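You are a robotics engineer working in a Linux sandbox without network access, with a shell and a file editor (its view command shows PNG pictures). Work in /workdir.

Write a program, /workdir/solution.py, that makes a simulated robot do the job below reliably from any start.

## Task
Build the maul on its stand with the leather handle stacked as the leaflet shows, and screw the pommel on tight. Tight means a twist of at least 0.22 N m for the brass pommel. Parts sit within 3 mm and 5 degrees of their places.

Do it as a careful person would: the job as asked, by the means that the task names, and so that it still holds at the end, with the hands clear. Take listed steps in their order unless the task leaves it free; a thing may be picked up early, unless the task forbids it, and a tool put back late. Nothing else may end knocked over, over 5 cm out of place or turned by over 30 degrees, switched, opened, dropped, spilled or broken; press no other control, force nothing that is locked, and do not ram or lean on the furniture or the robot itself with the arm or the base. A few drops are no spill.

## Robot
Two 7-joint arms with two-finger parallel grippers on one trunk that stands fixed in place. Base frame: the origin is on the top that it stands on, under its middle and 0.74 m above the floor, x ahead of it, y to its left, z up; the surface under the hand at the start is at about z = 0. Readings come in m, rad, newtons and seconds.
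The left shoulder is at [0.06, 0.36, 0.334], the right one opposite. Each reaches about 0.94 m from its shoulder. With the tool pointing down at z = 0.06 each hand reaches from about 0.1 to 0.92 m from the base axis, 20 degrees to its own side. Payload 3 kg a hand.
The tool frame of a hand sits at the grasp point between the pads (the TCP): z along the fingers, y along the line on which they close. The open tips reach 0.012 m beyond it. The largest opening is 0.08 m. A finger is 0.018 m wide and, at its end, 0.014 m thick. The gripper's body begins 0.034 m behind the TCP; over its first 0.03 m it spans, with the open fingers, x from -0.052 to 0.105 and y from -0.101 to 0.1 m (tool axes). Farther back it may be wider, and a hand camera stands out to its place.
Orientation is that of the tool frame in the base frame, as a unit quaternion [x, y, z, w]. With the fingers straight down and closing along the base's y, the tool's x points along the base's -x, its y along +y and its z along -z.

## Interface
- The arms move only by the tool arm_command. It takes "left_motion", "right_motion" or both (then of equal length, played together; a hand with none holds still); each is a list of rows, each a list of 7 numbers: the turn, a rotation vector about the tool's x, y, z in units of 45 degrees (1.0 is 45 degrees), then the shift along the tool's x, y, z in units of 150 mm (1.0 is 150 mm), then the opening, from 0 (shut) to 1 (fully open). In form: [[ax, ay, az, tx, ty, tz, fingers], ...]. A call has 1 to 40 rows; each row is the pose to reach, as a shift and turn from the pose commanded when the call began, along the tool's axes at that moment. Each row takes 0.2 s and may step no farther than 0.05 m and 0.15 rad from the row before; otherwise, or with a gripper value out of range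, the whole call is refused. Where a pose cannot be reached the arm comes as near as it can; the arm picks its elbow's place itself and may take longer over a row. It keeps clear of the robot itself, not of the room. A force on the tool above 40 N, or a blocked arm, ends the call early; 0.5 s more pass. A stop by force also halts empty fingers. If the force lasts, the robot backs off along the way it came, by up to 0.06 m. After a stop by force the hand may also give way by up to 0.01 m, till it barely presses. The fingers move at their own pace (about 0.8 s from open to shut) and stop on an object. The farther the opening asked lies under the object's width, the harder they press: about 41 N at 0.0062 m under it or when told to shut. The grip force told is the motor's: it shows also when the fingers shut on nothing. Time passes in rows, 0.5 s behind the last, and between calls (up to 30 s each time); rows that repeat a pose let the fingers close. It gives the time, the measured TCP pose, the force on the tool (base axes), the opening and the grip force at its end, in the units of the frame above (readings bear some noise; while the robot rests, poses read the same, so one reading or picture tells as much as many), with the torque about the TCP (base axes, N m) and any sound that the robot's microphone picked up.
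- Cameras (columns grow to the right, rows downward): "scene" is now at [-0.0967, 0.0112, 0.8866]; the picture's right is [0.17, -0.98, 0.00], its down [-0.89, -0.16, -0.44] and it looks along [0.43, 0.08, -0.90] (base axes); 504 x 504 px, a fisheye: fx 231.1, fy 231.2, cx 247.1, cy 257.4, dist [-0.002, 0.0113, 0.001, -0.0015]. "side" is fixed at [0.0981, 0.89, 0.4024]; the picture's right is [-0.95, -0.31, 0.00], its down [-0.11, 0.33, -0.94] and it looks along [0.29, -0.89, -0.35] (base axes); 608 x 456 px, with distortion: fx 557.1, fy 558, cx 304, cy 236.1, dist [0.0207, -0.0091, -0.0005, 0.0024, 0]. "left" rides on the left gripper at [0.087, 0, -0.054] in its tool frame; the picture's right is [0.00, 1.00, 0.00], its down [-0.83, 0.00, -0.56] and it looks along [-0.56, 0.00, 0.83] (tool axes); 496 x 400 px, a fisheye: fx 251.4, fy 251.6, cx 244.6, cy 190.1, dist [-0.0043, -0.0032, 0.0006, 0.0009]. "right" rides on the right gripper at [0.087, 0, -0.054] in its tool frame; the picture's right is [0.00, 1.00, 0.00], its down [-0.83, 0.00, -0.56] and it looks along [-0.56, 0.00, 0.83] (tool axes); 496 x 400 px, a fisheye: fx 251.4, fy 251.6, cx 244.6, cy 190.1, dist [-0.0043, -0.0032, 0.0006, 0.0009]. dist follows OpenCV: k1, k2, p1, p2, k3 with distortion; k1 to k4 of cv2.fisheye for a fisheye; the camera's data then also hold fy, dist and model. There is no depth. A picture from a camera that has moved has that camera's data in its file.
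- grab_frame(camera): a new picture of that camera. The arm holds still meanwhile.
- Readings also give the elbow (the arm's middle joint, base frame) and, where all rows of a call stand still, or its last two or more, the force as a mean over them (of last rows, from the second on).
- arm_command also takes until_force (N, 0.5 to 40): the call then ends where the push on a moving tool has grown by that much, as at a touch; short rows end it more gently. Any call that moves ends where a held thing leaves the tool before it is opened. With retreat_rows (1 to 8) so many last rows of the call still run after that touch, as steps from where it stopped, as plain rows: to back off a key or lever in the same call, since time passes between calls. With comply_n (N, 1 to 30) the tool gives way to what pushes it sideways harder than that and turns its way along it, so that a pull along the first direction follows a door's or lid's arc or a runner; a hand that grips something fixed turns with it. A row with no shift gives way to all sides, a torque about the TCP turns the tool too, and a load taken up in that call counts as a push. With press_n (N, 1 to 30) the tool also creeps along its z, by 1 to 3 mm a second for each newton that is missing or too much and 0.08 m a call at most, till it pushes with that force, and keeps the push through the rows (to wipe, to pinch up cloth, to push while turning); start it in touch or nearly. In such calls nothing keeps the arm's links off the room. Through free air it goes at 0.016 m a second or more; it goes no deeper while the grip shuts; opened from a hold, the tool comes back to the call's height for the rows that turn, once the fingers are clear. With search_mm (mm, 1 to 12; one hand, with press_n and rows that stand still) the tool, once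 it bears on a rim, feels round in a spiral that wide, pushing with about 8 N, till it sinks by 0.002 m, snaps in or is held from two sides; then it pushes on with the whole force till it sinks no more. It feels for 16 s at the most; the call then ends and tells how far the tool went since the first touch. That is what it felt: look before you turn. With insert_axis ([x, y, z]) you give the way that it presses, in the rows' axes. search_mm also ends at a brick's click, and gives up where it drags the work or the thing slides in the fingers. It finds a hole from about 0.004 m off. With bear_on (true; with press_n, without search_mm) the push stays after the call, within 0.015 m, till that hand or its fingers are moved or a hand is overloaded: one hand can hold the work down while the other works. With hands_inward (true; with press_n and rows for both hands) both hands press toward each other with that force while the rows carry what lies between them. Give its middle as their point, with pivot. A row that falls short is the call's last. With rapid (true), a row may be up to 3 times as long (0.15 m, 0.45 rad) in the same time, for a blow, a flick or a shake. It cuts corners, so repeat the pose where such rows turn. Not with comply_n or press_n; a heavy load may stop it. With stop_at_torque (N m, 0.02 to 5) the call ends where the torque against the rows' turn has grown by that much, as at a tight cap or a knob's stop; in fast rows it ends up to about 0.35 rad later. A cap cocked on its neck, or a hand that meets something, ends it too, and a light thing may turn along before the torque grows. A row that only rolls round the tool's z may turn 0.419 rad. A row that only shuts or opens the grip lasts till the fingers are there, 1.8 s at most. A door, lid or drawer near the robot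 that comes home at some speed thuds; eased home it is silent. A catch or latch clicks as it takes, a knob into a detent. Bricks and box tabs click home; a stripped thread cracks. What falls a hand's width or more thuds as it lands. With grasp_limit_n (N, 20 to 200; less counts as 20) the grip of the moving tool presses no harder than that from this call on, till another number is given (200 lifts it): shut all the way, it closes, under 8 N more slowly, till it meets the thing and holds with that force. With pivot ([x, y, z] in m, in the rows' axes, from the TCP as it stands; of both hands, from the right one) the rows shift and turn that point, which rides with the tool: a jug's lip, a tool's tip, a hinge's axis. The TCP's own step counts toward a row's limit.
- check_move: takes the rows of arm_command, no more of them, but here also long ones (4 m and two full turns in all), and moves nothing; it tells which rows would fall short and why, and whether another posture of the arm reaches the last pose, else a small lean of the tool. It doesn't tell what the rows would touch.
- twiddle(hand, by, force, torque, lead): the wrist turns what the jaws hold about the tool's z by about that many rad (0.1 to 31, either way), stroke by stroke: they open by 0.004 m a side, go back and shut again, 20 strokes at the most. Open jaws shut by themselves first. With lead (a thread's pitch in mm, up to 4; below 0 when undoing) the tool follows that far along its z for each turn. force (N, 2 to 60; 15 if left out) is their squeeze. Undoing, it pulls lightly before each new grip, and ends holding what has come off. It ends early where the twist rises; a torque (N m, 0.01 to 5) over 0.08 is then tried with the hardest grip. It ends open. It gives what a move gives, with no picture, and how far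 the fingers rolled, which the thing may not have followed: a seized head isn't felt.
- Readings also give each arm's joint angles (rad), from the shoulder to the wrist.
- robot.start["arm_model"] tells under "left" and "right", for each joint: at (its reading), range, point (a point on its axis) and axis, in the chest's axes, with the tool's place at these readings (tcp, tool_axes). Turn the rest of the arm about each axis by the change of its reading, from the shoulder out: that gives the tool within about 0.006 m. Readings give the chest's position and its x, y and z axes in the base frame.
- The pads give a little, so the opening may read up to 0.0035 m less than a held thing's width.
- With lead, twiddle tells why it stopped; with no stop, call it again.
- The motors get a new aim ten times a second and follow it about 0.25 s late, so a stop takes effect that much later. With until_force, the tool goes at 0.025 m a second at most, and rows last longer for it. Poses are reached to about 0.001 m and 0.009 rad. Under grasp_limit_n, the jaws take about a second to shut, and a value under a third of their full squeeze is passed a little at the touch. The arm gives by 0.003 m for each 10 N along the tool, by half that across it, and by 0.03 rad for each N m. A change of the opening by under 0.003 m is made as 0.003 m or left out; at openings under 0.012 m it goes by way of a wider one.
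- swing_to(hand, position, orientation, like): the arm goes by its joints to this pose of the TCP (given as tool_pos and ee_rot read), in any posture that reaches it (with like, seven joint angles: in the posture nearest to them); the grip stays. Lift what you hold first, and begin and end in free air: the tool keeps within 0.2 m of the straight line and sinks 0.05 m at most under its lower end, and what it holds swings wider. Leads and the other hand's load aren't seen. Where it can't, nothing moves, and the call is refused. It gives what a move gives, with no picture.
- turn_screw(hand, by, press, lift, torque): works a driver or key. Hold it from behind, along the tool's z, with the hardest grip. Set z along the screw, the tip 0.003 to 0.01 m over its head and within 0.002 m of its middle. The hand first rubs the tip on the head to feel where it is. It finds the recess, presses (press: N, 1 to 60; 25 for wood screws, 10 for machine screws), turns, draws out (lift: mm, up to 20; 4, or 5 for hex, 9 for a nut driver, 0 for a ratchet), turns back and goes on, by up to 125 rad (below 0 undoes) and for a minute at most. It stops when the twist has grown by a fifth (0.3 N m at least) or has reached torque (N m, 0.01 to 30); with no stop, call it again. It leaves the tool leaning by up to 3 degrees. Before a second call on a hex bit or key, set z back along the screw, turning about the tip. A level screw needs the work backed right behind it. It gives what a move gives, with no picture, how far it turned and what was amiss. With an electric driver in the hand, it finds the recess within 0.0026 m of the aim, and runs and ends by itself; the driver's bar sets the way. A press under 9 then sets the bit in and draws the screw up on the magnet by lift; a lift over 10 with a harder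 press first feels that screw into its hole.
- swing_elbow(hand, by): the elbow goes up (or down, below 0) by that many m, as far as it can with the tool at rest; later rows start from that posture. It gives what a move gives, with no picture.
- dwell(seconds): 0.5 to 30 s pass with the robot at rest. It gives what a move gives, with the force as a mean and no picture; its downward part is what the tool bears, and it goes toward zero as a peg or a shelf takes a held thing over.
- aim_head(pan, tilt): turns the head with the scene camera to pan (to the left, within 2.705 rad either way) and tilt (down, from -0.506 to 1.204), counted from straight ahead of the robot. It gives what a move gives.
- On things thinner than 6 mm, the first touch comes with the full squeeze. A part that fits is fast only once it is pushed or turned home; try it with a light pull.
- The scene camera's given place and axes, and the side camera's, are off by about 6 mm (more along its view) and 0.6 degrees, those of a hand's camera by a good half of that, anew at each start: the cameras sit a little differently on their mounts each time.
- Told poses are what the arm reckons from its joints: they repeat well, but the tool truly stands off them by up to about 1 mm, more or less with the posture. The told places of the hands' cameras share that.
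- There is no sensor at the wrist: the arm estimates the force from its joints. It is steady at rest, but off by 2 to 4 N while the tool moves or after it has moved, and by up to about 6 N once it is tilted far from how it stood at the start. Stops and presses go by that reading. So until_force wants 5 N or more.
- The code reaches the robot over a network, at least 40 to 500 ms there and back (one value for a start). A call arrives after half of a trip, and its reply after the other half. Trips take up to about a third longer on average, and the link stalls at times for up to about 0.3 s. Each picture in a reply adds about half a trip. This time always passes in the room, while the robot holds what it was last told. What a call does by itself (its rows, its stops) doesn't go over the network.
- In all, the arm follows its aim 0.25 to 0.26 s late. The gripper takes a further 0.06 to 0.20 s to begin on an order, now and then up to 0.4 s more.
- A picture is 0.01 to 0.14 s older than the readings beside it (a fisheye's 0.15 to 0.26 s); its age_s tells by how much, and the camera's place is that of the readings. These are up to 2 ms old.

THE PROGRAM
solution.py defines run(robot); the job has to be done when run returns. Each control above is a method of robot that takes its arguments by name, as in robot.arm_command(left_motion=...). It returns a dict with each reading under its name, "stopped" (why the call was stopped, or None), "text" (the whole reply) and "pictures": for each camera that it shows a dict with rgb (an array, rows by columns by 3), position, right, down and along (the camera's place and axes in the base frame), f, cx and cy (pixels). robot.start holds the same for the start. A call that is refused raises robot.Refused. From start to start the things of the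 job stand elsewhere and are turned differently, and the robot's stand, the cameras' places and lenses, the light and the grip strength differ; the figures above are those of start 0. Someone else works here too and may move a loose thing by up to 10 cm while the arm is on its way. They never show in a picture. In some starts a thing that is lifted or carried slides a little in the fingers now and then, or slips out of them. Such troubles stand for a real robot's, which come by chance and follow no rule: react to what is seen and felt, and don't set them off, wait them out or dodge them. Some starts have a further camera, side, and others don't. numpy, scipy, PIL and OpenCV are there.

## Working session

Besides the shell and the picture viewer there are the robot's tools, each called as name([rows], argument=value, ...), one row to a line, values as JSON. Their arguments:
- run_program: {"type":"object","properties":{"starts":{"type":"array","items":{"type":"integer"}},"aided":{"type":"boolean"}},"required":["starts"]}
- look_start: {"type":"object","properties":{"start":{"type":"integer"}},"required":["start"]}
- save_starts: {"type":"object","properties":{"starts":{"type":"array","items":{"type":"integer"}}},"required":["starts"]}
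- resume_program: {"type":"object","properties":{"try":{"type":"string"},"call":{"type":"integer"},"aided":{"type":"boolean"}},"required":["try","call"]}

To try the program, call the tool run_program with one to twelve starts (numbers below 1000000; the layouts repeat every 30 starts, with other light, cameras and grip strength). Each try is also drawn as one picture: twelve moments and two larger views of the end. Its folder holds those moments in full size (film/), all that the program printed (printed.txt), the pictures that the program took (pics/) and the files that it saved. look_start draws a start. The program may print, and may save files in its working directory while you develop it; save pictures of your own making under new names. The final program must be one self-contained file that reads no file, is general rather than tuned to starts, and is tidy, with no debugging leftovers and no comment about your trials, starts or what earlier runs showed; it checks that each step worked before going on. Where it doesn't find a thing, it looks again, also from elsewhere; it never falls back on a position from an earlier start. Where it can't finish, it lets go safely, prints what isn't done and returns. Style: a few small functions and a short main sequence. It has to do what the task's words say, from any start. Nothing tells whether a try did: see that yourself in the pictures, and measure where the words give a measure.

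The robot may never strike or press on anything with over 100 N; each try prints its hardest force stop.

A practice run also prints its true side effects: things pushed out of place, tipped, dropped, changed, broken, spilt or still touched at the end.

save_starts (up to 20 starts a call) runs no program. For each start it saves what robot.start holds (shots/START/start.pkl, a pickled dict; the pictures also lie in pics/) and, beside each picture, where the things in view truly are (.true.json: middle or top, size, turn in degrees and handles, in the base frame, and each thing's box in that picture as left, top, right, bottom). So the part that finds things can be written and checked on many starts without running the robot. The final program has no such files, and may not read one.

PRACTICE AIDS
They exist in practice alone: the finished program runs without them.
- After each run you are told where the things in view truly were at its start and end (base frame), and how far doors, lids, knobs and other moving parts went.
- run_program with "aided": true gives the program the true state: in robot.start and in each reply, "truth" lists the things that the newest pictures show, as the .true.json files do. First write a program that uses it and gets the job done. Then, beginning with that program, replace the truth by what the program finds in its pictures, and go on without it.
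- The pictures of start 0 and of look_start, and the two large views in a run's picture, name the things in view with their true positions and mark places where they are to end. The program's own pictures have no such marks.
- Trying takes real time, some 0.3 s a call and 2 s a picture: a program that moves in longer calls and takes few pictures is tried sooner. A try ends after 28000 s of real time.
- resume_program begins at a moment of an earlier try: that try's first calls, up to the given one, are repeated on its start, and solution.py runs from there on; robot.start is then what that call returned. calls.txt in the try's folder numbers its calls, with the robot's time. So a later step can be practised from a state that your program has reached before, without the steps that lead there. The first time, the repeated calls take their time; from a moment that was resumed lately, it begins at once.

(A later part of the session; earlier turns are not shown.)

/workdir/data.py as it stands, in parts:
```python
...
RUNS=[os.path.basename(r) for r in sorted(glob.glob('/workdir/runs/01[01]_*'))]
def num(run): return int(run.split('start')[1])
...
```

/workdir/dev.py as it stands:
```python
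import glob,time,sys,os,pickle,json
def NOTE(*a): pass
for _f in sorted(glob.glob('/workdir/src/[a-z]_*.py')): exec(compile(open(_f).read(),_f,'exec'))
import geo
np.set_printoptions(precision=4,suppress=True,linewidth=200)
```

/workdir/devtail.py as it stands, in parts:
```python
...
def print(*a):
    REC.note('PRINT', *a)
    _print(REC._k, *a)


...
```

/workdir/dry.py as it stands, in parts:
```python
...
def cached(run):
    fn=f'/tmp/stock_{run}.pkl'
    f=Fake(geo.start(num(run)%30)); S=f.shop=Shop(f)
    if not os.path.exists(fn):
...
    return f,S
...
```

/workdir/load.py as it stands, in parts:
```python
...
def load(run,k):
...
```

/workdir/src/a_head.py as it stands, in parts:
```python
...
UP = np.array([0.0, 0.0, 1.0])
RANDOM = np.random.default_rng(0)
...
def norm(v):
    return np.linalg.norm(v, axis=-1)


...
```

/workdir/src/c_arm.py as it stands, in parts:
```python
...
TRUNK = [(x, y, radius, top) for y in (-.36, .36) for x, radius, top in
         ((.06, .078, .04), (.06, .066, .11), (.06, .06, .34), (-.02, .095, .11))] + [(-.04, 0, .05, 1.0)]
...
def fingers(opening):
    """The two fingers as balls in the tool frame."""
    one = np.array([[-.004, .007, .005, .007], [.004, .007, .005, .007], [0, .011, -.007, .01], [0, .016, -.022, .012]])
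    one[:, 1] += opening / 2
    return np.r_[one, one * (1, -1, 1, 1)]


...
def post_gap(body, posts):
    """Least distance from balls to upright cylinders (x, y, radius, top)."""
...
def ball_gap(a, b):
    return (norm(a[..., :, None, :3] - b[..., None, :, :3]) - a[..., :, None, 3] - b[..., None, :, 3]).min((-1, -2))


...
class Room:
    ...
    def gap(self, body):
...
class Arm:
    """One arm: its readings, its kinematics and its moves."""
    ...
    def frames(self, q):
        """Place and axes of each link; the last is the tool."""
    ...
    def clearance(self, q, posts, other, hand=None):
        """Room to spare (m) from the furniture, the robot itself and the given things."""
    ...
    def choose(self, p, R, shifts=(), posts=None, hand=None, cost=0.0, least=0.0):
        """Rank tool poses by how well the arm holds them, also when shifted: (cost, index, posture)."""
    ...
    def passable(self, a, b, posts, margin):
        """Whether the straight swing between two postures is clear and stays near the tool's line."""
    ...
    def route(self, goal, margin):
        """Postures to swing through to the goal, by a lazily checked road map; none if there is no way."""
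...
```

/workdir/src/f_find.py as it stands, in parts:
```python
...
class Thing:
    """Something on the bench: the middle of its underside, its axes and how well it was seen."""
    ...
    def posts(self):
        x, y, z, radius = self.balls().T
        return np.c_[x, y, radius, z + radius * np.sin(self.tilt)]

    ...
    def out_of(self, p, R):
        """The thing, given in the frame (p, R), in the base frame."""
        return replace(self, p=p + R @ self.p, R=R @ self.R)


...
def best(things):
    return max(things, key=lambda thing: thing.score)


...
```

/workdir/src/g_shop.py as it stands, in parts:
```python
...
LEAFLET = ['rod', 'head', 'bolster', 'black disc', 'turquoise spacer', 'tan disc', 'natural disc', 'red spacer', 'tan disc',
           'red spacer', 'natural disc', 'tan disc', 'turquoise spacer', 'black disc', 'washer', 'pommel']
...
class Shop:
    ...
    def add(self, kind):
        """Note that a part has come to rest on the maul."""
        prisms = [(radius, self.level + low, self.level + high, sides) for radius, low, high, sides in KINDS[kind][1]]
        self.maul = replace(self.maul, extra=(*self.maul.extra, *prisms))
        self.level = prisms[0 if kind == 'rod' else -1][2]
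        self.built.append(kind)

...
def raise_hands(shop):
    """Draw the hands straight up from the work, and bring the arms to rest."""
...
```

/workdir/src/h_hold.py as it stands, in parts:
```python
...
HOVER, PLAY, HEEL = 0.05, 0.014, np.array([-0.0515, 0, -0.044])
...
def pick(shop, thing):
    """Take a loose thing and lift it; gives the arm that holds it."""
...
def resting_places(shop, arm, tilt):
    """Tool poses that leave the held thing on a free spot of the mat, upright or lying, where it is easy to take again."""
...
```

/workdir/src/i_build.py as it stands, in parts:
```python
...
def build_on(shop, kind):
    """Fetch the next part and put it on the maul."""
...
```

```bash
cd /workdir && cat src/g_shop.py src/h_hold.py
```

```text
# ---------------------------------------------------------------- the bench and what is on it

LEAFLET = ['rod', 'head', 'bolster', 'black disc', 'turquoise spacer', 'tan disc', 'natural disc', 'red spacer', 'tan disc',
           'red spacer', 'natural disc', 'tan disc', 'turquoise spacer', 'black disc', 'washer', 'pommel']
SOCKET, RIM, TIP, PITCH = 0.018, 0.025, 0.225, 0.0015


class Shop:
    """The robot, and what it knows of the bench."""

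    def __init__(self, robot):
        self.robot, self.readings = robot, dict(robot.start)
        self.room = find_room(robot)
        self.arms = self.left, self.right = Arm(self, 'left'), Arm(self, 'right')
        self.maul, self.level, self.built, self.screwed = Thing('stand', np.zeros(3)), SOCKET, [], 0.0
        self.loose, self.surveyed, self.heights, self.bare, self.unrest = [], False, None, None, 0

    def call(self, name, **arguments):
        try:
            reply = getattr(self.robot, name)(**arguments)
        except self.robot.Refused as refusal:
            raise Blocked(str(refusal)) from None
        self.readings.update(reply)
        for arm in self.arms:
            if arm.held and arm.read('width') < 0.6 * arm.held.width:
                kind, arm.held = arm.held.kind, None
                raise Trouble(f'the {kind} slipped out of the fingers')
        return reply

    def posts(self, but=None):
        """Upright cylinders that hold all things on the bench."""
        x, y, _ = self.maul.p
        maul = [(x, y, 0.06, RIM), (x, y, 0.028, self.level), (x, y, 0.006, TIP if self.built else RIM)]
        if not self.surveyed:
            return np.array([(0.35, 0.0, 1.0, TIP)])
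        return np.concatenate([thing.posts() for thing in self.loose if thing is not but] + [maul] * (but is not self.maul) + [np.zeros((0, 4))])

    def cells(self, points):
        """Where points lie in the maps of the bench."""
        cells = ((points[..., :2] - self.room.grid(0.0)[0, 0, :2]) / CELL).round().astype(int).clip(0, np.subtract(self.heights.shape, 1))
        return cells[..., 0], cells[..., 1]

    def add(self, kind):
        """Note that a part has come to rest on the maul."""
        prisms = [(radius, self.level + low, self.level + high, sides) for radius, low, high, sides in KINDS[kind][1]]
        self.maul = replace(self.maul, extra=(*self.maul.extra, *prisms))
        self.level = prisms[0 if kind == 'rod' else -1][2]
        self.built.append(kind)

    def chart(self, views):
        """Map the heights of the boards and the stand, and how far the bare mat reaches round each place."""
        grid = self.room.grid(BOARD)
        shares = colour_maps(views, self.room, grid)[0]
        self.heights = np.zeros(grid.shape[:2], np.float32)
        for colour, height, area in (('wood', BOARD, 2500), ('blue', RIM, 1000)):
            patches = cv2.morphologyEx((shares[colour] > 0.5).astype(np.uint8), cv2.MORPH_OPEN, np.ones((3, 3)))
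            for edge in cv2.findContours(patches, cv2.RETR_EXTERNAL, cv2.CHAIN_APPROX_SIMPLE)[0]:
                if cv2.contourArea(edge) > area:
                    cv2.fillConvexPoly(self.heights, cv2.convexHull(edge), height)
        self.heights = cv2.dilate(self.heights, np.ones((3, 3)))
        bare = cv2.morphologyEx((shares['mat'] > 0.5).astype(np.uint8), cv2.MORPH_CLOSE, np.ones((4, 4)))
        self.bare = CELL * cv2.distanceTransform(bare, cv2.DIST_L2, 3)

    def take_stock(self, views):
        """Find the stand and the parts that are still loose."""
        stands = sightings(views, self.room, ['blue'])['blue']
        if not stands:
            raise Trouble('the stand is not in view')
        self.maul = fit(views, replace(self.maul, p=stands[0][1]))
        views = [view.behind(self.maul.balls()) for view in views] if self.built else views
        self.chart(views)
        wanted = LEAFLET[len(self.built):]
        self.loose = []
        for colour, found in sightings(views, self.room, {KINDS[kind][0] for kind in wanted}).items():
            kinds = [kind for kind in wanted if KINDS[kind][0] == colour]
            found = [(score, point) for score, point in found if not self.built or norm((point - self.maul.p)[:2]) > 0.05][:len(kinds) + 1]
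            fits = [{kind: fit(views, Thing(kind, point)) for kind in set(kinds)} for _, point in found]
            merit = [{kind: thing.score + 0.3 * score for kind, thing in one.items()} for one, (score, _) in zip(fits, found)]
            slots = kinds + [None] * (len(found) - len(kinds))
            chosen = max(permutations(slots, len(found)), key=lambda order: sum(m.get(kind, 0) for m, kind in zip(merit, order)))
            self.loose += [replace(one[kind], score=m[kind]) for one, m, kind in zip(fits, merit, chosen) if kind]
        self.surveyed = True


def raise_hands(shop):
    """Draw the hands straight up from the work, and bring the arms to rest."""
    for arm in shop.arms:
        if arm.p[2] < TIP + 0.05:
            arm.move(np.r_[arm.p[:2], TIP + 0.06])
    for arm in shop.arms:
        arm.swing(arm.rest)


def survey(shop, offset=0.0):
    """Look the whole bench over with the hands' cameras; gives each arm's pictures."""
    left, right = shop.room.left, shop.room.right
    aims = {shop.left: [(0.5, left - 0.22), (0.3, left - 0.13), (0.3, left - 0.42)],
            shop.right: [(0.33, right + 0.22), (0.17, -0.14), (0.4, right + 0.48)]}
    shop.surveyed = False
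    views = {arm: [arm.look_at(np.r_[point + offset * RANDOM.normal(size=2), 0.0], 0.39) for point in aims[arm]] for arm in shop.arms}
    shop.take_stock(sum(views.values(), []))
    return views


def calibrate(shop, arm, views):
    """Find how a hand's camera sits on its mount, from the stand seen from several sides; gives the pictures put right."""
    sign = np.sign(arm.shoulder[1])
    close = [arm.look_at(shop.maul.p + RIM * UP, 0.18, (-sign * yaw, lean)) for yaw, lean in ((1.5, 0.0), (0.5, 0.75), (-0.7, 0.0), (0.3, -0.15))]
    stand, used = shop.maul, close + views

    def model(x):
        return [view.mounted(x[6:]) for view in used], *moved(stand.p, stand.R, x)
    x = adjust(model, stand.shape, np.array([.004, .004, .001, 0, 0, .05] + [.003] * 3 + [.006] * 3), (9, 7, 5, 3, 2, 1.5, 1.5))
    used, p, R = model(x)
    scores = [support([view], stand.shape, p, R)[0] for view in used[:len(close)]]
    NOTE('calib', arm.side, x * 1e3, scores)
    if min(scores) < 0.4:
        raise Trouble('the pictures of the stand do not agree')
    arm.mount += x[6:]
    return used[len(close):]


def prepare(shop):
    views = survey(shop)
    shop.take_stock(sum((calibrate(shop, arm, views[arm]) for arm in shop.arms[::-1]), []))


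# ---------------------------------------------------------------- picking up and setting down

LEANS = np.radians([0, 15, 30, 40, 48, 55, 62, 70])
DEPTHS = {'rod': 0.018, 'head': 0.008, 'pommel': 0.002}
HOVER, PLAY, HEEL = 0.05, 0.014, np.array([-0.0515, 0, -0.044])


def finger_ends(width, p, R):
    """Points on the finger tips, shut on that width and opened from it."""
    across = width / 2 + np.linspace(0, PLAY / 2 + 0.014, 4)
    points = np.meshgrid(np.linspace(-0.009, 0.009, 5), np.r_[across, -across], (0.012, 0.006, 0.0), 0.0)
    return placed(np.reshape(points, (4, -1)).T, p, R)[..., :3]


def top_grips(thing):
    """Tool poses that take a standing thing from above, and their costs."""
    yaws, leans = pairs(YAWS, LEANS)
    back = (0.012 * np.sin(leans) - 0.009 * np.cos(leans)).clip(0)[:, None] * circle(yaws) @ thing.R.T
    return thing.top - DEPTHS.get(thing.kind, -0.001) * thing.axis + back, thing.R @ tool(yaws, leans), 1.5 * leans ** 2


def side_grips(rod):
    """Tool poses that take the lying rod by its shaft so that it can be stood up, or by its foot's rim or faces; and their costs."""
    frame = turn(2, np.arctan2(rod.axis[1], rod.axis[0])) @ turn(1, rod.tilt)
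    if rod.taken_by == 'faces':
        leans, flips = pairs(np.radians([0, 15, -15, 30, -30]), (np.pi / 2, -np.pi / 2))
        R = frame @ turn(2, leans) @ turn(1, np.pi / 2) @ turn(2, flips)
        return rod.p + 0.0045 * rod.axis - 0.019 * R[..., 2], R, leans ** 2
    if rod.taken_by == 'rim':
        along, leans = pairs([0.0045], np.radians([90, 105, 120, 135, 150, -75, -90, -105, -120]))
    else:
        along, leans = np.array([(s, np.radians(lean)) for s in (0.07, 0.085, 0.1, 0.12) for lean in (80, 87, -66, -75) if lean > 0 or s > 0.09]).T
    return rod.p + along[:, None] * rod.axis, frame @ tool(np.pi * (leans > 0), leans), 15 * along


def lies_low(shop, thing):
    """Whether a thin part lies flat on the bench, so that the finger tips have to touch that."""
    return not thing.lies and thing.tilt < 0.1 and thing.top[2] - shop.heights[shop.cells(thing.p)] < 0.0065


def grips(shop, thing):
    """The grips on a thing, raised till the hand clears the bench: poses and costs."""
    p, R, cost = side_grips(thing) if thing.lies else top_grips(thing)
    way = UP if thing.lies else thing.axis
    gap, least = (0.0004, 0.0) if lies_low(shop, thing) else (0.002, 0.0035)
    ends = finger_ends(thing.width, p, R)
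    lowest = np.concatenate([ends, (p + R @ HEEL)[:, None]], 1)
    lift = (shop.heights[shop.cells(lowest)] + gap - lowest[..., 2]).max(-1).clip(0) / way[2]
    rim = thing.height if thing.kind == 'rod' else thing.shape[0][2]
    hold = (0.011 if thing.lies else rim - ((ends - thing.p) @ way).min(-1)) - lift
    good = hold > least
    return (p + lift[:, None] * way)[good], R[good], (cost + 300 * (0.01 - hold).clip(0))[good]


def plan_pick(shop, thing):
    """The better placed arm, its ranked postures for a first look at a thing, and the poses over each grip."""
    p, R, cost = grips(shop, thing)
    hover, plans = p - HOVER * R[..., 2], []
    for arm in sorted(shop.arms, key=lambda arm: norm(arm.shoulder - thing.p)):
        aside = hover + 0.03 * UP + 0.055 * unit((arm.shoulder + (0.35, 0, 0) - thing.p) * (1, 1, 0))
        choices = arm.choose(aside, R, [hover - aside, p - aside], shop.posts(thing), fingers(thing.width + PLAY), cost + 1.5 * len(plans))
        plans.append((choices[0][0] if choices else np.inf, arm, choices))
        if plans[0][0] < 1.5:
            break
    return *min(plans, key=lambda plan: plan[0])[1:], hover, R


def approach(shop, thing):
    """Bring a hand over a thing; gives the arm and two pictures from different places."""
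    for thing.taken_by in ROD_WIDTHS:
        arm, choices, hover, R = plan_pick(shop, thing)
        if choices or not thing.lies:
            break
    k = arm.take_up(choices)
    views = [arm.look()]
    arm.opening = min(thing.width + 0.04, 0.08)
    arm.reach(hover[k], R[k])
    return arm, [arm.look()] + views


def recognise(shop, thing, views):
    """Bring a loose thing's pose up to date from close pictures, the newest first; tells whether they agree on it."""
    def agreement(guess):
        return min(support([view], guess.shape, guess.p, guess.R)[0] for view in views)
    if thing.lies:
        points, guess = [], best_shift(views, thing, 0.006, 0.001)
        guesses = [refine(views, guess, [.003, .003, .002, .03, .03, .03], reaches=(8, 6, 4, 3, 2))]
    else:
        others = np.array([other.p for other in [shop.maul, *shop.loose] if other is not thing])
        points = [point for _, point in sightings(views[:1], shop.room, [thing.colour], thing.p[:2], 0.16)[thing.colour]]
        points = sorted((point for point in points if norm((others - point)[:, :2]).min() > 0.025), key=lambda point: norm(point - thing.p))[:1]
        guesses = [fit(views, replace(thing, p=point)) for point in [thing.p if thing.kind == 'rod' else thing.top, *points]]
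    seen = max(guesses, key=agreement)
    agreed = agreement(seen) > 0.3
    NOTE('seen', thing.kind, seen, views, thing, agreement(seen))
    if not agreed and not points:
        raise Trouble(f'the {thing.kind} is not where it was')
    seen = seen if agreed else fit(views[:1], replace(thing, p=points[0]))
    thing.p, thing.R = seen.p, seen.R
    return agreed


def lift_out(shop, arm, thing):
    """Lift what the hand has gripped; a lying rod is drawn back from the rack and the wall as well."""
    over = max(thing.top[1] - shop.room.left, thing.top[0] - shop.room.far + 0.06, 0) * thing.lies
    back = -over * unit(thing.axis * (1, 1, 0))
    for shift in (0.3 * back - 0.03 * arm.R[:, 2], 0.06 * UP, 0.7 * back):
        if shift.any():
            arm.move(arm.p + shift, step=0.015)


def pick(shop, thing):
    """Take a loose thing and lift it; gives the arm that holds it."""
    for _ in range(4):
        arm, views = approach(shop, thing)
        if not recognise(shop, thing, views):
            continue
        p, R, cost = grips(shop, thing)
        spin = angle_between(R, arm.R)
        near = np.nonzero((spin < 0.3) & (norm(p - HOVER * R[..., 2] - arm.p) < 0.025))[0]
        choices = arm.choose(p[near], R[near], [], shop.posts(thing), fingers(thing.width + PLAY), (cost + 3 * spin)[near], -0.003)
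        if choices:
            break
    else:
        raise Trouble(f'no grip on the {thing.kind}')
    p, R = p[near[choices[0][1]]], R[near[choices[0][1]]]
    arm.opening = thing.width + PLAY
    arm.reach(p - 0.03 * R[:, 2], R)
    arm.reach(p, R, step=0.005, until_force=8)
    if lies_low(shop, thing):
        arm.move(p - 0.002 * UP, step=0.001, until_force=5)
    width = arm.grip(0.0)
    if not -0.0055 < width - thing.width < 0.003:
        arm.grip(min(max(width, thing.width) + PLAY, 0.08))
        raise Trouble(f'the fingers did not get the {thing.kind}')
    arm.held = thing.within(arm.p, arm.R)
    arm.held.p[1] = 0
    shop.loose.remove(thing)
    lift_out(shop, arm, thing)
    return arm


def carrying(held, p, R):
    """The tool poses that give a held thing these poses."""
    R = R @ held.R.T
    return p - R @ held.p, R


def resting_places(shop, arm, tilt):
    """Tool poses that leave the held thing on a free spot of the mat, upright or lying, where it is easy to take again."""
    spots = shop.room.grid(0.0)[::15, ::15]
    spots = spots[(shop.bare[shop.cells(spots)] > 0.04) & shop.room.holds(spots, 0.07)]
    spots, yaws = pairs(spots[::len(spots) // 50 + 1], YAWS[::2])
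    upward = (arm.R @ arm.held.R)[2] if tilt else (-1, 0)
    R = turn(2, yaws) @ turn(1, tilt) @ turn(2, np.pi - np.arctan2(upward[1], upward[0]))
    p = spots + 0.022 * np.sin(tilt) * UP
    body = placed(Thing(arm.held.kind, np.zeros(3)).balls(), p, R)
    hand = placed(np.array([[-0.11 * np.sin(tilt), 0, 0.07 if tilt else 0.2, 0.1]]), p, R)
    spare = np.minimum.reduce([gap for part in (body, hand) for gap in (shop.room.gap(part), post_gap(part, np.r_[shop.posts(), TRUNK]))])
    shoulder = (arm.shoulder - spots) * (1, 1, 0)
    cost = 25 * (0.07 - spare).clip(0) + 15 * (0.35 - norm(shoulder)).clip(0) - (R[..., 2] * unit(shoulder)).sum(-1)
    cost += 150 * (0.035 - shop.bare[shop.cells(body)].min(-1)).clip(0)
    return *carrying(arm.held, p[spare > 0.015], R[spare > 0.015]), cost[spare > 0.015]


def set_down(shop, arm):
    """Leave what a hand holds on the mat: lying if it is held by the foot, else upright."""
    held = arm.held
    p, R, cost = resting_places(shop, arm, np.radians(95) * (held.taken_by != 'shaft'))
    away = 0.03 * UP - 0.05 * R[..., 2]
    k = arm.take_up(arm.choose(p + 0.06 * UP, R, [-0.06 * UP, away - 0.06 * UP], hand=fingers(held.width + PLAY), cost=cost))
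    arm.reach(p[k] + 0.02 * UP, R[k])
    arm.move(p[k] - 0.008 * UP, step=0.002, until_force=6)
    shop.loose.append(held.out_of(p[k], R[k]))
    arm.grip(min(held.width + 0.03, 0.08))
    arm.move(arm.p + away[k], step=0.015)


def fetch(shop, kind):
    """Get a part of that kind into a hand from above, standing it up first if it lies."""
    for _ in range(4):
        things = [thing for thing in shop.loose if thing.kind == kind]
        if not things:
            raise Trouble(f'no {kind} in view')
        thing = best(things)
        arm = pick(shop, thing)
        if not thing.lies:
            return arm
        set_down(shop, arm)
    raise Trouble(f'the {kind} does not stand')
```

```bash
cd /workdir && cat src/i_build.py src/z_main.py; cat dry.py; cat devtail.py; cat build.py
```

```text
# ---------------------------------------------------------------- building

def in_hand(arm, view):
    """The held part as a picture shows it: where it was gripped, unless it has slid down or tipped between the pads."""
    held = arm.held.out_of(arm.p, arm.R)
    across = unit(np.cross(arm.R[:, 1], held.axis))
    axes = np.c_[across, np.cross(held.axis, across), held.axis]
    pivot, give = min((arm.p - held.p) @ held.axis, held.height), min(0.0015 / held.height, 0.09)
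    shifts = np.mgrid[-2.1:2.2:0.7, -2:2.1:0.5, -11:2.1:1].reshape(3, -1).T / 1000
    guesses = []
    for tip in range(-4, 5):
        p, R = moved(held.p, held.R, np.array([0, 0, 0, 0, give * tip, 0]), axes, pivot)
        doubts = abs(shifts) @ (8, 4, 3) + 0.01 * abs(tip)
        scores = support([view], held.shape, p, R, shifts @ axes.T) - doubts
        k = scores.argmax()
        guesses.append((replace(held, p=p + axes @ shifts[k], R=R, score=scores[k]), doubts[k]))
    guesses = sorted(guesses, key=lambda guess: -guess[0].score)[:3]
    fits = [(refine([view], guess, [.0005, .0005, .0005, .3 * give, .3 * give, .03], axes, pivot), doubt) for guess, doubt in guesses]
    seen = max(fits, key=lambda one: one[0].score - one[1])[0]
    if seen.kind != 'rod':
        seen.p = seen.p + axes @ (axes.T @ (held.top - seen.top) * (0.5, 1, 0))
    return seen


def measure(shop, arm):
    """From one picture, bring up to date how the part sits in the fingers and where the maul stands."""
    view = arm.look()
    held = in_hand(arm, view)
    view = view.behind(held.balls())
    maul = refine([view], best_shift([view], shop.maul, 0.006, 0.001), [.002, .002, 0, 0, 0, .02 * (not shop.built)])
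    NOTE('measure', arm, view, held, maul)
    NOTE('prior', arm.held.out_of(arm.p, arm.R))
    if min(held.score, maul.score) < 0.27:
        raise Trouble(f'the {held.kind} or the stand is not where it should be')
    arm.held, shop.maul = held.within(arm.p, arm.R), maul


def upright(shop, arm):
    """The turn of the held part that is nearest to its present one and fits the stand."""
    R = shop.maul.R @ turn(2, np.radians(np.arange(0, 360, 60 if arm.held.kind == 'rod' else 1)))
    return R[angle_between(R, arm.R @ arm.held.R).argmin()]


def present(shop, arm, mouth, depth):
    """Hold the part a little over and beyond the place where it goes on, so that the camera sees both."""
    held = arm.held
    turns = shop.maul.R @ turn(2, YAWS[::4] if held.kind == 'rod' else YAWS)
    p, R = carrying(held, shop.maul.p + (mouth + 0.015) * UP, turns)
    aside = -(held.radius + 0.028) * unit(R[..., 0] * (1, 1, 0))
    arm.take_up(arm.choose(p + aside, R, [-aside, -aside - (depth + 0.015) * UP], shop.posts(shop.maul), fingers(held.width + PLAY)))


def drop_height(shop, arm):
    """How low the held part's underside may go, for the fingers and the palm to stay clear."""
    p, R = carrying(arm.held, np.zeros(3), np.eye(3))
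    if arm.held.kind in ('rod', 'pommel'):
        return shop.level - 0.002 * (arm.held.kind == 'rod')
    return max(shop.level + 0.0015 - min(finger_ends(arm.held.width, p, R)[:, 2].min(), 0), TIP - 0.025 - p[2])


def put_on(shop, arm):
    """Lower the held part into the socket or onto the rod, feeling round if it meets the rim."""
    mouth, step, sunk = (TIP, 0.0025, 0.004) if shop.built else (RIM, 0.0012, 0.002)
    for _ in range(2):
        present(shop, arm, mouth, mouth - drop_height(shop, arm))
        measure(shop, arm)
        p, R = carrying(arm.held, shop.maul.p, upright(shop, arm))
        arm.reach(p + (mouth + 0.015) * UP, R)
        for shift in [np.zeros(3), *(step * circle(np.arange(6) * np.pi / 3))]:
            arm.move(p + shift + (mouth + 0.006) * UP, R)
            arm.move(p + shift + drop_height(shop, arm) * UP, R, step=0.002, until_force=6)
            NOTE('lowered', arm.held.kind, (arm.p - p) * 1e3, arm.read('contact_force'))
            if arm.p[2] - p[2] < mouth - sunk:
                return
        arm.reach(p + (mouth + 0.015) * UP, R)
    raise Trouble(f'the {arm.held.kind} does not go on')


def sits_right(shop, view, kind):
    """Whether the rod stands down in the socket, or the top of the stack has this part's colour rather than the last one's."""
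    if kind == 'rod':
        down, up = [best_shift([view], Thing(kind, shop.maul.p + z * UP, shop.maul.R), 0.002, 0.0005) for z in (SOCKET, RIM)]
        NOTE('seat', view, down, up)
        return down.score > max(up.score, 0.27)
    part = Thing(kind, shop.maul.p + shop.level * UP)
    points = part.p + part.shape[0][2] * UP + 0.7 * part.radius * circle(np.arange(60))
    gaps = dict(zip(COLOURS, colour_gaps(view, np.median(view.colours(points[view.shows(points)]), 0))))
    NOTE('top', kind, view, gaps[part.colour], gaps[KINDS[shop.built[-1]][0]], min(gaps, key=gaps.get))
    return gaps[part.colour] < gaps[KINDS[shop.built[-1]][0]]


def build_on(shop, kind):
    """Fetch the next part and put it on the maul."""
    arm = fetch(shop, kind)
    put_on(shop, arm)
    arm.grip(min(arm.held.width + 0.02, 0.08))
    arm.reach(np.r_[arm.p[:2], TIP + 0.05])
    if not sits_right(shop, arm.look(), kind) and not sits_right(shop, arm.look_at(shop.maul.p + TIP * UP, 0.15), kind):
        raise Trouble(f'the {kind} is not on the stack')
    shop.add(kind)


def grip_pommel(shop):
    """Put the better placed hand round the pommel from straight above, aiming by its camera."""
    R, p = tool(YAWS), shop.maul.p + (TIP + 0.06) * UP
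    plans = [(arm.choose(np.tile(p, (len(R), 1)), R, [-0.06 * UP], shop.posts(shop.maul)), arm) for arm in shop.arms]
    choices, arm = min(plans, key=lambda plan: plan[0][0][0] if plan[0] else np.inf)
    R = R[arm.take_up(choices)]
    arm.grip(0.05)
    views = [arm.look()]
    arm.reach(p - 0.025 * UP, R)
    views.append(arm.look())
    guesses = [best_shift(views, Thing('pommel', shop.maul.p + (TIP - depth) * UP), 0.004, 0.0005) for depth in (0.003, 0.006, 0.009, 0.012)]
    pommel = refine(views, best(guesses), [.002, .002, .002, .03, .03, 0])
    NOTE('pommel', views, pommel)
    if pommel.score < 0.3:
        raise Trouble('the pommel is not on the rod')
    arm.reach(pommel.top - 0.002 * UP, R, step=0.004, until_force=8)
    return arm


def roll(arm, angle, **options):
    """Turn the hand about the rod till its last joint stands at that angle; shut fingers follow the thread down.

    Gives how far it turned, and whether the twist stopped it."""
    lead, before = PITCH / (2 * np.pi) * (arm.opening == 0), arm.q[6]
    angle -= before * arm.sign[6]
    parts = np.linspace(0, angle, int(abs(angle) / 0.4) + 2)[1:]
    rows = [[0, 0, part / (np.pi / 4), 0, 0, part * lead / 0.15, arm.opening / 0.08] for part in parts]
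    reply = arm.shop.call('arm_command', **{f'{arm.side}_motion': rows}, **options)
    return abs(arm.q[6] - before), 'torque' in (reply['stopped'] or '')


def tighten(shop):
    """Run the pommel down its thread, till it has stopped the hand three times with more than the twist asked for."""
    arm, stops = grip_pommel(shop), 0
    for _ in range(14):
        roll(arm, -2.2)
        if not 0.03 < arm.grip(0.0) < 0.039:
            raise Trouble('the fingers did not get the pommel')
        turned, stopped = roll(arm, 2.2, stop_at_torque=float(np.clip(0.012 * arm.read('grasp_force'), 0.27, 0.42)))
        NOTE('stroke', turned, stopped, arm.read('grasp_force'), arm.p)
        arm.grip(0.046)
        shop.screwed, stops = shop.screwed + turned, stops + stopped
        if stopped and shop.screwed < 10:
            raise Trouble('the pommel binds on its thread')
        if stops == 3:
            return
    raise Trouble('the pommel does not come tight')


# ---------------------------------------------------------------- the job

def let_go(shop):
    """Set down whatever a hand still holds, and take the hands away."""
    for arm in shop.arms:
        if arm.held:
            arm.move(arm.p + 0.04 * UP)
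            set_down(shop, arm)
        elif arm.opening < 0.02:
            arm.grip(0.05)
    raise_hands(shop)


def persist(shop, step, *arguments):
    """Do a step; if it fails, clear the hands, look at the bench anew and try again."""
    for attempt in range(4):
        shop.unrest = attempt
        try:
            if attempt:
                let_go(shop)
                survey(shop, 0.02 * (attempt - 1))
            return step(shop, *arguments)
        except Trouble as trouble:
            print(f'{trouble}; trying again' if attempt < 3 else trouble)
    raise Trouble('giving up')


def run(robot):
    steps, shop = [*LEAFLET, 'tightening the pommel'], None
    try:
        shop = Shop(robot)
        persist(shop, prepare)
        while steps:
            persist(shop, build_on, steps[0]) if steps[1:] else persist(shop, tighten)
            steps.pop(0)
        print('The maul is built and its pommel is tight.')
    except Trouble as trouble:
        print(f'{trouble}. Not done:', ', '.join(steps))
    try:
        if shop:
            let_go(shop)
    except Trouble as trouble:
        print(trouble)
import dev
from data import *
M=pickle.load(open('mounts.pkl','rb'))
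class Fake:
    class Refused(Exception): pass
    def __init__(s,st): s.start=st; s.swings=0; s.w=0.03
    def state(s,arm,q):
        p,R=arm.frames(q)[-1]; return {arm.side+'_joint angles':q,arm.side+'_tool_pos':p,arm.side+'_ee_rot':Rotation.from_matrix(R).as_quat(),'stopped':None}
    def swing_to(s,hand,like,**k): s.swings+=1; return s.state(getattr(s.shop,hand),np.array(like))
    def arm_command(s,**k):
        side='left' if 'left_motion' in k else 'right'; arm=getattr(s.shop,side); r=np.array(k[side+'_motion'][-1])
        p=arm.p+arm.R@r[3:6]*0.15; R=arm.R@Rotation.from_rotvec(r[:3]*np.pi/4).as_matrix()
        Q=arm.postures(p,R); d=norm(Q-arm.q)
        if np.isnan(d).all(): print('   !no IK',p); return {'stopped':None}
        if np.nanmin(d)>2.2: print('   !jump %.1f'%np.nanmin(d),p.round(2))
        return {**s.state(arm,Q[np.nanargmin(d)]),side+'_width':max(r[6]*0.08,s.w)}
def setup(run):
    f=Fake(geo.start(num(run)%30)); S=f.shop=Shop(f); V=[view(d,M[run,d['side']]) for d in recs(run)[:6]]
    S.take_stock(V); return f,S
def cached(run):
    fn=f'/tmp/stock_{run}.pkl'
    f=Fake(geo.start(num(run)%30)); S=f.shop=Shop(f)
    if not os.path.exists(fn):
        _,S0=setup(run); pickle.dump((S0.maul.__dict__,[t.__dict__ for t in S0.loose],S0.heights,S0.bare),open(fn,'wb'))
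    m,l,S.heights,S.bare=pickle.load(open(fn,'rb')); [t.pop('by_foot',0) for t in [m,*l]]; S.maul=Thing(**m); S.loose=[Thing(**t) for t in l]; S.surveyed=True
    return f,S
if __name__=='__main__':
  dev.Arm.look=lambda s:None; dev.recognise=lambda shop,th,v:setattr(shop.robot,'w',th.width) or True; dev.measure=lambda *a:None; dev.sits_right=lambda *a:True
  for run in RUNS:
    if len(sys.argv)>1 and str(num(run)) not in sys.argv[1:]: continue
    t0=time.time(); f,S=cached(run); print(run[9:],end=' '); raise_hands(S); out=[]
    op=dev.pick
    def pk(shop,th):
        f.w=th.width; a=op(shop,th); l=np.degrees(np.arccos(np.clip(-a.held.R[2,2],-1,1))); (l>45 or th.kind=='rod' or a.shoulder[1]*th.p[1]<0) and out.append('%s%s%d'%(th.kind[:3],a.side[0].upper(),l)); return a
    dev.pick=pk
    for k in LEAFLET:
        try: build_on(S,k)
        except Trouble as e:
            import traceback; out.append('FAIL %s: %s %s'%(k,e,[x.name for x in traceback.extract_tb(e.__traceback__)][-2])); c=[t for t in S.loose if t.kind==k]; c and S.loose.remove(best(c)); S.add(k)
            for a in S.arms: a.held=None
            raise_hands(S)
    dev.pick=op
    print(' '.join(out),'swings',f.swings,'%.0fs'%(time.time()-t0))


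# ======== dev only
import sys, os, pickle, time, traceback
sys.path.insert(0, '/workdir')
from rec import Rec
np.set_printoptions(precision=4, suppress=True, linewidth=200)
REC, SHOP = None, None
_print = print


def print(*a):
    REC.note('PRINT', *a)
    _print(REC._k, *a)


def _truth(thing):
    word = {'rod': 'rod', 'head': 'head', 'stand': 'stand', 'bolster': 'bolster', 'washer': 'washer', 'pommel': 'pommel'}.get(thing.kind, thing.kind.split()[0])
    mid = thing.p + thing.axis * (thing.height / 2 if thing.kind != 'stand' else 0.0125)
    c = [np.array(t['centre']) - mid for t in REC.things if word in t['name']]
    return min(c, key=norm) * 1e3 if c else None


def _crop(v, th, label):
    pts, n = contour(v, th.shape, th.p, th.R); uv = v.project(th.p + pts @ th.R.T)
    if len(uv): c = (uv.min(0) + uv.max(0)) / 2; size = max(np.ptp(uv, axis=0).max() * 0.7, 20)
    else: c = v.project(th.p); size = 40
    k = 150 / size; M = np.array([[-k, 0, 150 + k * c[0]], [0, -k, 150 + k * c[1]]])
    im = cv2.warpAffine(v.picture['rgb'], M, (300, 300), flags=cv2.INTER_CUBIC)
    for u in uv: cv2.circle(im, tuple(((M @ [*u, 1]) * 16).astype(int).tolist()), 14, (255, 0, 255), -1, cv2.LINE_AA, 4)
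    for i, l in enumerate(label.split('\n')): cv2.putText(im, l, (3, 13 + 14 * i), 0, 0.42, (255, 255, 0), 1)
    return im


def NOTE(tag, *a):
    try:
        views = [v for x in a for v in (x if isinstance(x, list) else [x]) if isinstance(v, View)]
        things = [x for x in a if isinstance(x, Thing)]
        txt = []
        for x in a:
            if isinstance(x, Thing):
                e = _truth(x)
                txt.append('[%s p%s tilt%.1f sc%.2f%s]' % (x.kind, x.p, np.degrees(x.tilt), x.score, '' if e is None else ' err%s' % e.round(1)))
            elif isinstance(x, Arm): txt.append(x.side)
            elif isinstance(x, View) or isinstance(x, list) and x and isinstance(x[0], View): pass
            else: txt.append(str(np.round(x, 3) if isinstance(x, (np.ndarray, float, list)) else x))
        REC.note('   NOTE', REC._k, tag, *txt)
        os.makedirs('crops', exist_ok=True)
        for i, th in enumerate(things[:1] if tag == 'seen' else things):
            for j, v in enumerate(views):
                e = _truth(th)
                lab = '%d %s %s\nsc%.2f tilt%.0f\n%s' % (REC._k, tag, th.kind, th.score, np.degrees(th.tilt), '' if e is None else e.round(1))
                cv2.imwrite('crops/%03d_%s_%d%d.png' % (REC._k, tag, i, j), _crop(v, th, lab)[..., ::-1])
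    except Exception:
        REC.note('NOTE failed', traceback.format_exc())


def _snapshot(shop):
    os.makedirs('state', exist_ok=True)
    d = lambda t: None if t is None else dict(t.__dict__)
    pickle.dump(dict(room=shop.room.__dict__, maul=d(shop.maul), level=shop.level, built=shop.built, loose=[d(t) for t in shop.loose], surveyed=shop.surveyed,
                     heights=shop.heights, bare=shop.bare, arms=[(a.opening, d(a.held), a.mount) for a in shop.arms]), open('state/%03d.pkl' % REC._k, 'wb'))


_persist = persist


def persist(shop, step, *arguments):
    REC.note('STEP', REC._k, step.__name__, *arguments)
    _snapshot(shop)
    return _persist(shop, step, *arguments)


_run = run


def run(robot):
    global REC
    REC = Rec(robot, 900, 1300)
    try:
        _run(REC)
    except Exception:
        print(traceback.format_exc())
    _print('calls', REC._k, 'real %.0f' % (time.time() - REC._t0), 'cpu %.0f' % time.process_time())
import glob,sys,re
src=''.join(open(f).read() for f in sorted(glob.glob('/workdir/src/[a-z]_*.py')))
mode=sys.argv[1] if len(sys.argv)>1 else 'dev'
if mode=='final':
    src=''.join(l for l in src.splitlines(True) if not l.strip().startswith('NOTE('))
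else:
    src+=open('/workdir/devtail.py').read()
    if len(sys.argv)>2: src+=open(sys.argv[2]).read()
open('/workdir/solution.py','w').write(src)
compile(src,'solution.py','exec'); print(mode,len(src.splitlines()),'lines')
```

```bash
cd /workdir && cat > d17.py <<'EOF'
from dry import *
dev.Arm.look=lambda s:None; dev.recognise=lambda shop,th,v:setattr(shop.robot,'w',th.width) or True; dev.measure=lambda *a:None; dev.sits_right=lambda *a:True
run=[r for r in RUNS if num(r)==int(sys.argv[1])][0]
f,S=cached(run); raise_hands(S)
rod=[t for t in S.loose if t.kind=='rod'][0]; print(rod.p,rod.axis,S.room)
f.w=0.048
arm=pick(S,rod); print(arm.side,arm.held.taken_by,arm.p,arm.q, arm.held.out_of(arm.p,arm.R).top)
def terms(arm,q,posts):
    body=arm.body(q)
    return np.array([S.room.gap(body[3:])-0.012,(body[:,2]-body[:,3]).min(),post_gap(body[6:],TRUNK)-0.039,ball_gap(body[:6],body[11:])-0.015,ball_gap(body[3:],arm.other.body(arm.other.q))-0.02,post_gap(body[6:],posts)-0.004]).round(3)
print('start',terms(arm,arm.q,S.posts()))
held=arm.held
p, R, cost = resting_places(S, arm, np.radians(95) * (held.taken_by != 'shaft'))
away = 0.03 * UP - 0.05 * R[..., 2]
ch=arm.choose(p + 0.06 * UP, R, [-0.06 * UP, away - 0.06 * UP], hand=fingers(held.width + PLAY), cost=cost)
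print(len(p),len(ch))
for c,k,q in ch[:40:3]:
    print('%.2f'%c,k,p[k].round(2),q.round(2),terms(arm,q,S.posts()),[len(arm.route(q,m)) for m in (0.008,0.002)])
EOF
timeout 900 python d17.py 17
```

```text
[0.2753 0.5716 0.0269] [-0.0285  0.9812 -0.1906] Room(far=np.float64(0.6960000000000001), right=np.float64(-0.5379999999999996), left=np.float64(0.6780000000000015), leaflet=array([0.4394, 0.0159, 0.    ]), leaflet_yaw=np.float64(0.03490658503988659))
left rim [0.2783 0.4696 0.1144] [-0.4068  0.082   0.516   2.862   2.1503 -0.4456 -0.4809] [0.2725 0.6683 0.0758]
start [0.015 0.071 0.034 0.035 0.447 0.064]
119 60
3.30 62 [0.29 0.18 0.02] [-1.15  0.93  1.38  2.75 -0.94  1.01 -1.94] [0.023 0.059 0.061 0.104 0.369 0.063] [0, 0]
3.40 62 [0.29 0.18 0.02] [-1.08  0.59  1.39  2.8  -0.6   0.78 -2.19] [0.05  0.059 0.061 0.09  0.369 0.063] [0, 0]
3.49 58 [0.26 0.15 0.02] [-0.99  0.62  1.39  2.82 -0.62  0.74 -2.06] [0.078 0.059 0.082 0.082 0.347 0.052] [0, 0]
3.78 58 [0.26 0.15 0.02] [-1.11  1.24  1.37  2.75 -1.16  1.21 -1.7 ] [0.006 0.059 0.082 0.104 0.347 0.052] [0, 0]
3.84 65 [0.32 0.18 0.02] [-1.16  0.64  1.34  2.81 -0.6   0.61 -1.82] [0.033 0.059 0.106 0.088 0.377 0.059] [0, 0]
3.93 65 [0.32 0.18 0.02] [-1.1   0.46  1.36  2.83 -0.25  0.53 -2.06] [0.033 0.059 0.106 0.079 0.377 0.059] [0, 0]
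4.05 58 [0.26 0.15 0.02] [ 2.12 -0.76 -1.76  2.8  -0.79  0.83 -1.94] [0.072 0.059 0.082 0.088 0.347 0.052] [4, 3]
4.16 58 [0.26 0.15 0.02] [ 2.18 -0.5  -1.73  2.84 -0.45  0.68 -2.19] [0.078 0.059 0.082 0.076 0.347 0.052] [0, 2]
4.33 58 [0.26 0.15 0.02] [ 2.03 -1.24 -1.77  2.75 -1.16  1.21 -1.7 ] [0.006 0.059 0.082 0.104 0.347 0.052] [4, 3]
4.44 65 [0.32 0.18 0.02] [ 1.98 -0.64 -1.81  2.81 -0.6   0.61 -1.82] [0.033 0.059 0.106 0.088 0.377 0.059] [2, 2]
4.56 52 [0.2  0.12 0.02] [-0.96  1.08  1.35  2.84 -1.11  0.98 -1.58] [0.047 0.059 0.033 0.077 0.3   0.055] [0, 0]
4.66 52 [0.2  0.12 0.02] [-0.88  0.7   1.4   2.89 -0.75  0.68 -1.82] [0.112 0.059 0.033 0.061 0.3   0.055] [0, 0]
4.80 63 [0.29 0.18 0.02] [-1.24  0.71  1.36  2.88 -0.75  0.62 -1.7 ] [0.042 0.059 0.079 0.066 0.374 0.057] [0, 0]
4.89 65 [0.32 0.18 0.02] [-0.95  0.22  1.36  2.83  0.27  0.54 -2.43] [0.033 0.059 0.104 0.071 0.377 0.059] [0, 0]
```

```bash
cd /workdir && sed -i '/^for c,k,q in ch/,$d' d17.py && cat >> d17.py <<'EOF'
print('trail',np.round(arm.trail,2))
for goal in (arm.rest,ch[0][2]):
  for q in np.linspace(arm.q,goal,12): print(arm.frames(q)[-1][0].round(2),arm.held.out_of(*arm.frames(q)[-1]).top.round(2),terms(arm,q,S.posts()))
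  print()
t=time.time()
for i in range(20): arm.passable(arm.q,ch[0][2],S.posts(),0.008)
print((time.time()-t)/20)
t=time.time()
for i in range(20): arm.passable(arm.q,arm.q+0.3,S.posts(),0.008)
print((time.time()-t)/20)
EOF
timeout 900 python d17.py 17
```

```text
[0.2753 0.5716 0.0269] [-0.0285  0.9812 -0.1906] Room(far=np.float64(0.6960000000000001), right=np.float64(-0.5379999999999996), left=np.float64(0.6780000000000015), leaflet=array([0.4394, 0.0159, 0.    ]), leaflet_yaw=np.float64(0.03490658503988659))
left rim [0.2783 0.4696 0.1144] [-0.4068  0.082   0.516   2.862   2.1503 -0.4456 -0.4809] [0.2725 0.6683 0.0758]
start [0.015 0.071 0.034 0.035 0.447 0.064]
119 60
trail [[-0.17 -0.4   0.22  2.2   0.09  1.64  0.01]
 [-0.15 -0.05  0.09  2.47  1.1   0.57 -0.35]
 [-0.14  0.17  0.07  2.75  2.1  -0.4  -0.6 ]]
[0.28 0.47 0.11] [0.27 0.67 0.08] [0.015 0.071 0.034 0.035 0.447 0.064]
[0.36 0.45 0.12] [0.4  0.64 0.06] [0.12  0.055 0.058 0.05  0.444 0.028]
[0.44 0.42 0.14] [0.52 0.6  0.07] [0.121 0.064 0.071 0.064 0.442 0.035]
[0.49 0.39 0.17] [0.62 0.53 0.09] [0.064 0.09  0.086 0.075 0.441 0.071]
[0.53 0.35 0.21] [0.69 0.45 0.13] [-0.007  0.127  0.106  0.09   0.436  0.104]
[0.55 0.31 0.24] [0.73 0.37 0.17] [-0.046  0.165  0.128  0.104  0.431  0.148]
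[0.55 0.28 0.28] [0.74 0.31 0.2 ] [-0.056  0.198  0.151  0.119  0.427  0.189]
[0.54 0.26 0.31] [0.72 0.26 0.22] [-0.042  0.221  0.153  0.136  0.412  0.225]
[0.52 0.25 0.34] [0.69 0.23 0.24] [-0.017  0.234  0.147  0.154  0.39   0.257]
[0.49 0.26 0.36] [0.65 0.23 0.25] [-0.017  0.243  0.142  0.173  0.384  0.28 ]
[0.46 0.29 0.39] [0.61 0.27 0.26] [0.013 0.253 0.138 0.187 0.392 0.277]
[0.43 0.32 0.42] [0.57 0.32 0.28] [0.072 0.272 0.135 0.199 0.412 0.247]

[0.28 0.47 0.11] [0.27 0.67 0.08] [0.015 0.071 0.034 0.035 0.447 0.064]
[0.32 0.45 0.08] [0.4  0.63 0.02] [0.135 0.019 0.04  0.028 0.456 0.018]
[0.35 0.41 0.06] [ 0.49  0.53 -0.03] [ 0.104 -0.033  0.039  0.029  0.468 -0.027]
[0.37 0.36 0.03] [ 0.54  0.39 -0.06] [ 0.065 -0.069  0.045  0.037  0.484 -0.021]
[0.37 0.3  0.02] [ 0.54  0.24 -0.07] [-0.008 -0.078  0.057  0.05   0.502 -0.051]
[0.35 0.24 0.02] [ 0.48  0.11 -0.05] [-0.017 -0.057  0.071  0.066  0.494 -0.022]
[0.33 0.19 0.03] [ 0.4   0.01 -0.01] [ 0.008 -0.011  0.09   0.084  0.462  0.007]
[0.3  0.16 0.05] [ 0.29 -0.04  0.05] [0.013 0.018 0.112 0.101 0.354 0.012]
[0.27 0.15 0.06] [ 0.19 -0.03  0.09] [0.042 0.033 0.11  0.101 0.289 0.011]
[0.26 0.15 0.07] [0.11 0.02 0.11] [0.058 0.04  0.06  0.102 0.301 0.022]
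[0.26 0.16 0.08] [0.07 0.1  0.1 ] [0.04  0.055 0.057 0.103 0.369 0.046]
[0.29 0.18 0.08] [0.08 0.18 0.06] [0.023 0.059 0.061 0.104 0.369 0.063]

0.02119147777557373
0.0035051703453063965
```

```bash
cd /workdir && cat > rb.py <<'EOF'
from dry import *
import copy as cp
dev.Arm.look=lambda s:None; dev.recognise=lambda shop,th,v:setattr(shop.robot,'w',th.width) or True; dev.measure=lambda *a:None; dev.sits_right=lambda *a:True
probs=[]
orig=dev.Arm.route
def route(s,goal,margin):
    if margin==0.016 and not s.passable(s.q,goal,s.shop.posts(),margin):
        S=s.shop
        probs.append((run,s.side,goal.copy(),{k:v for k,v in S.readings.items() if k not in('pictures',)},S.maul.__dict__.copy(),S.level,list(S.built),[t.__dict__.copy() for t in S.loose],s.held and s.held.__dict__.copy(),list(s.trail)))
    return orig(s,goal,margin)
dev.Arm.route=route
for run in RUNS:
    if num(run) not in (3,8,16,17,24,26,21,19): continue
    f,S=cached(run); raise_hands(S)
    op=dev.pick
    def pk(shop,th):
        f.w=th.width; return op(shop,th)
    dev.pick=pk
    for k in LEAFLET:
        try: build_on(S,k)
        except Trouble as e:
            c=[t for t in S.loose if t.kind==k]; c and S.loose.remove(best(c)); S.add(k)
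            for a in S.arms: a.held=None
            raise_hands(S)
    dev.pick=op
    print(run,len(probs),flush=True)
pickle.dump(probs,open('/tmp/probs.pkl','wb'))
EOF
time timeout 570 python rb.py | grep -v 'no free'
```

```text
010_start16 23
010_start3 32
011_start17 55
011_start19 72
011_start21 87
011_start24 106
011_start26 118
011_start8 134
real	1m54.535s
user	1m52.092s
sys	0m2.448s
```

```bash
cd /workdir && cat > rb2.py <<'EOF'
from dry import *
probs=pickle.load(open('/tmp/probs.pkl','rb'))
shops={}
def get(pr):
    run,side,goal,rd,maul,level,built,loose,held,trail=pr
    if run not in shops: shops[run]=cached(run)[1]
    S=shops[run]; S.readings.update(rd); S.maul=Thing(**maul); S.level=level; S.built=built; S.loose=[Thing(**t) for t in loose]
    arm=getattr(S,side); arm.other.held=None; arm.held=held and Thing(**held); arm.trail=trail
    return arm,goal
def rrt(self,goal,margin,N=500):
    start,posts=self.q,self.shop.posts()
    def free(a,b): return self.passable(a,b,posts,margin)
    trees=[[start]],[[goal]]
    nodes=start+RANDOM.beta(0.7,0.7,(N,1))*(goal-start)
    nodes+=RANDOM.random((N,1))**2*(self.rest-nodes)+RANDOM.normal(0,1,nodes.shape)*np.linspace(0.2,1.2,N)[:,None]
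    for k,aim in enumerate(nodes.clip(self.limits[0]+.05,self.limits[1]-.05)):
        near=min(trees[k%2],key=lambda way:norm(way[-1]-aim))
        node=near[-1]+(aim-near[-1])*min(1,RANDOM.uniform(0.3,1.2)/norm(aim-near[-1]))
        if self.clearance(node,posts,self.other.q)>margin and free(near[-1],node):
            trees[k%2].append(near+[node])
            meet=min(trees[1-k%2],key=lambda way:norm(way[-1]-node))
            if free(node,meet[-1]):
                path=(near+[node]+meet[::-1])[::1-2*(k%2)]
                way=[]
                while len(path)>1:
                    path=path[next((j for j in range(len(path)-1,1,-1) if free(path[0],path[j])),1):]
                    way.append(path[0])
                return way
    return []
for name,fn in (('prm',Arm.route),('rrt',rrt)):
  for m in (0.016,0.008):
    ok=0;L=[];n=[];t=time.time();bad=[]
    for i,pr in enumerate(probs):
        arm,goal=get(pr); w=fn(arm,goal,m)
        if w: ok+=1; L.append(norm(np.diff([arm.q]+w,axis=0)).sum()/norm(goal-arm.q)); n.append(len(w))
        else: bad.append(i)
    print(name,m,ok,len(probs),'len %.2f max %.2f n %.1f t %.1f'%(np.mean(L),np.max(L),np.mean(n),time.time()-t),bad,flush=True)
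EOF
time timeout 570 python rb2.py
```

```text
prm 0.016 127 134 len 1.04 max 1.28 n 2.2 t 37.5 [1, 33, 34, 35, 36, 119, 120]
prm 0.008 128 134 len 1.04 max 1.31 n 2.1 t 36.1 [1, 33, 34, 35, 119, 120]
rrt 0.016 134 134 len 1.31 max 2.54 n 2.2 t 8.8 []
rrt 0.008 134 134 len 1.24 max 2.83 n 2.1 t 8.0 []
real	1m30.701s
user	1m28.579s
sys	0m2.408s
```

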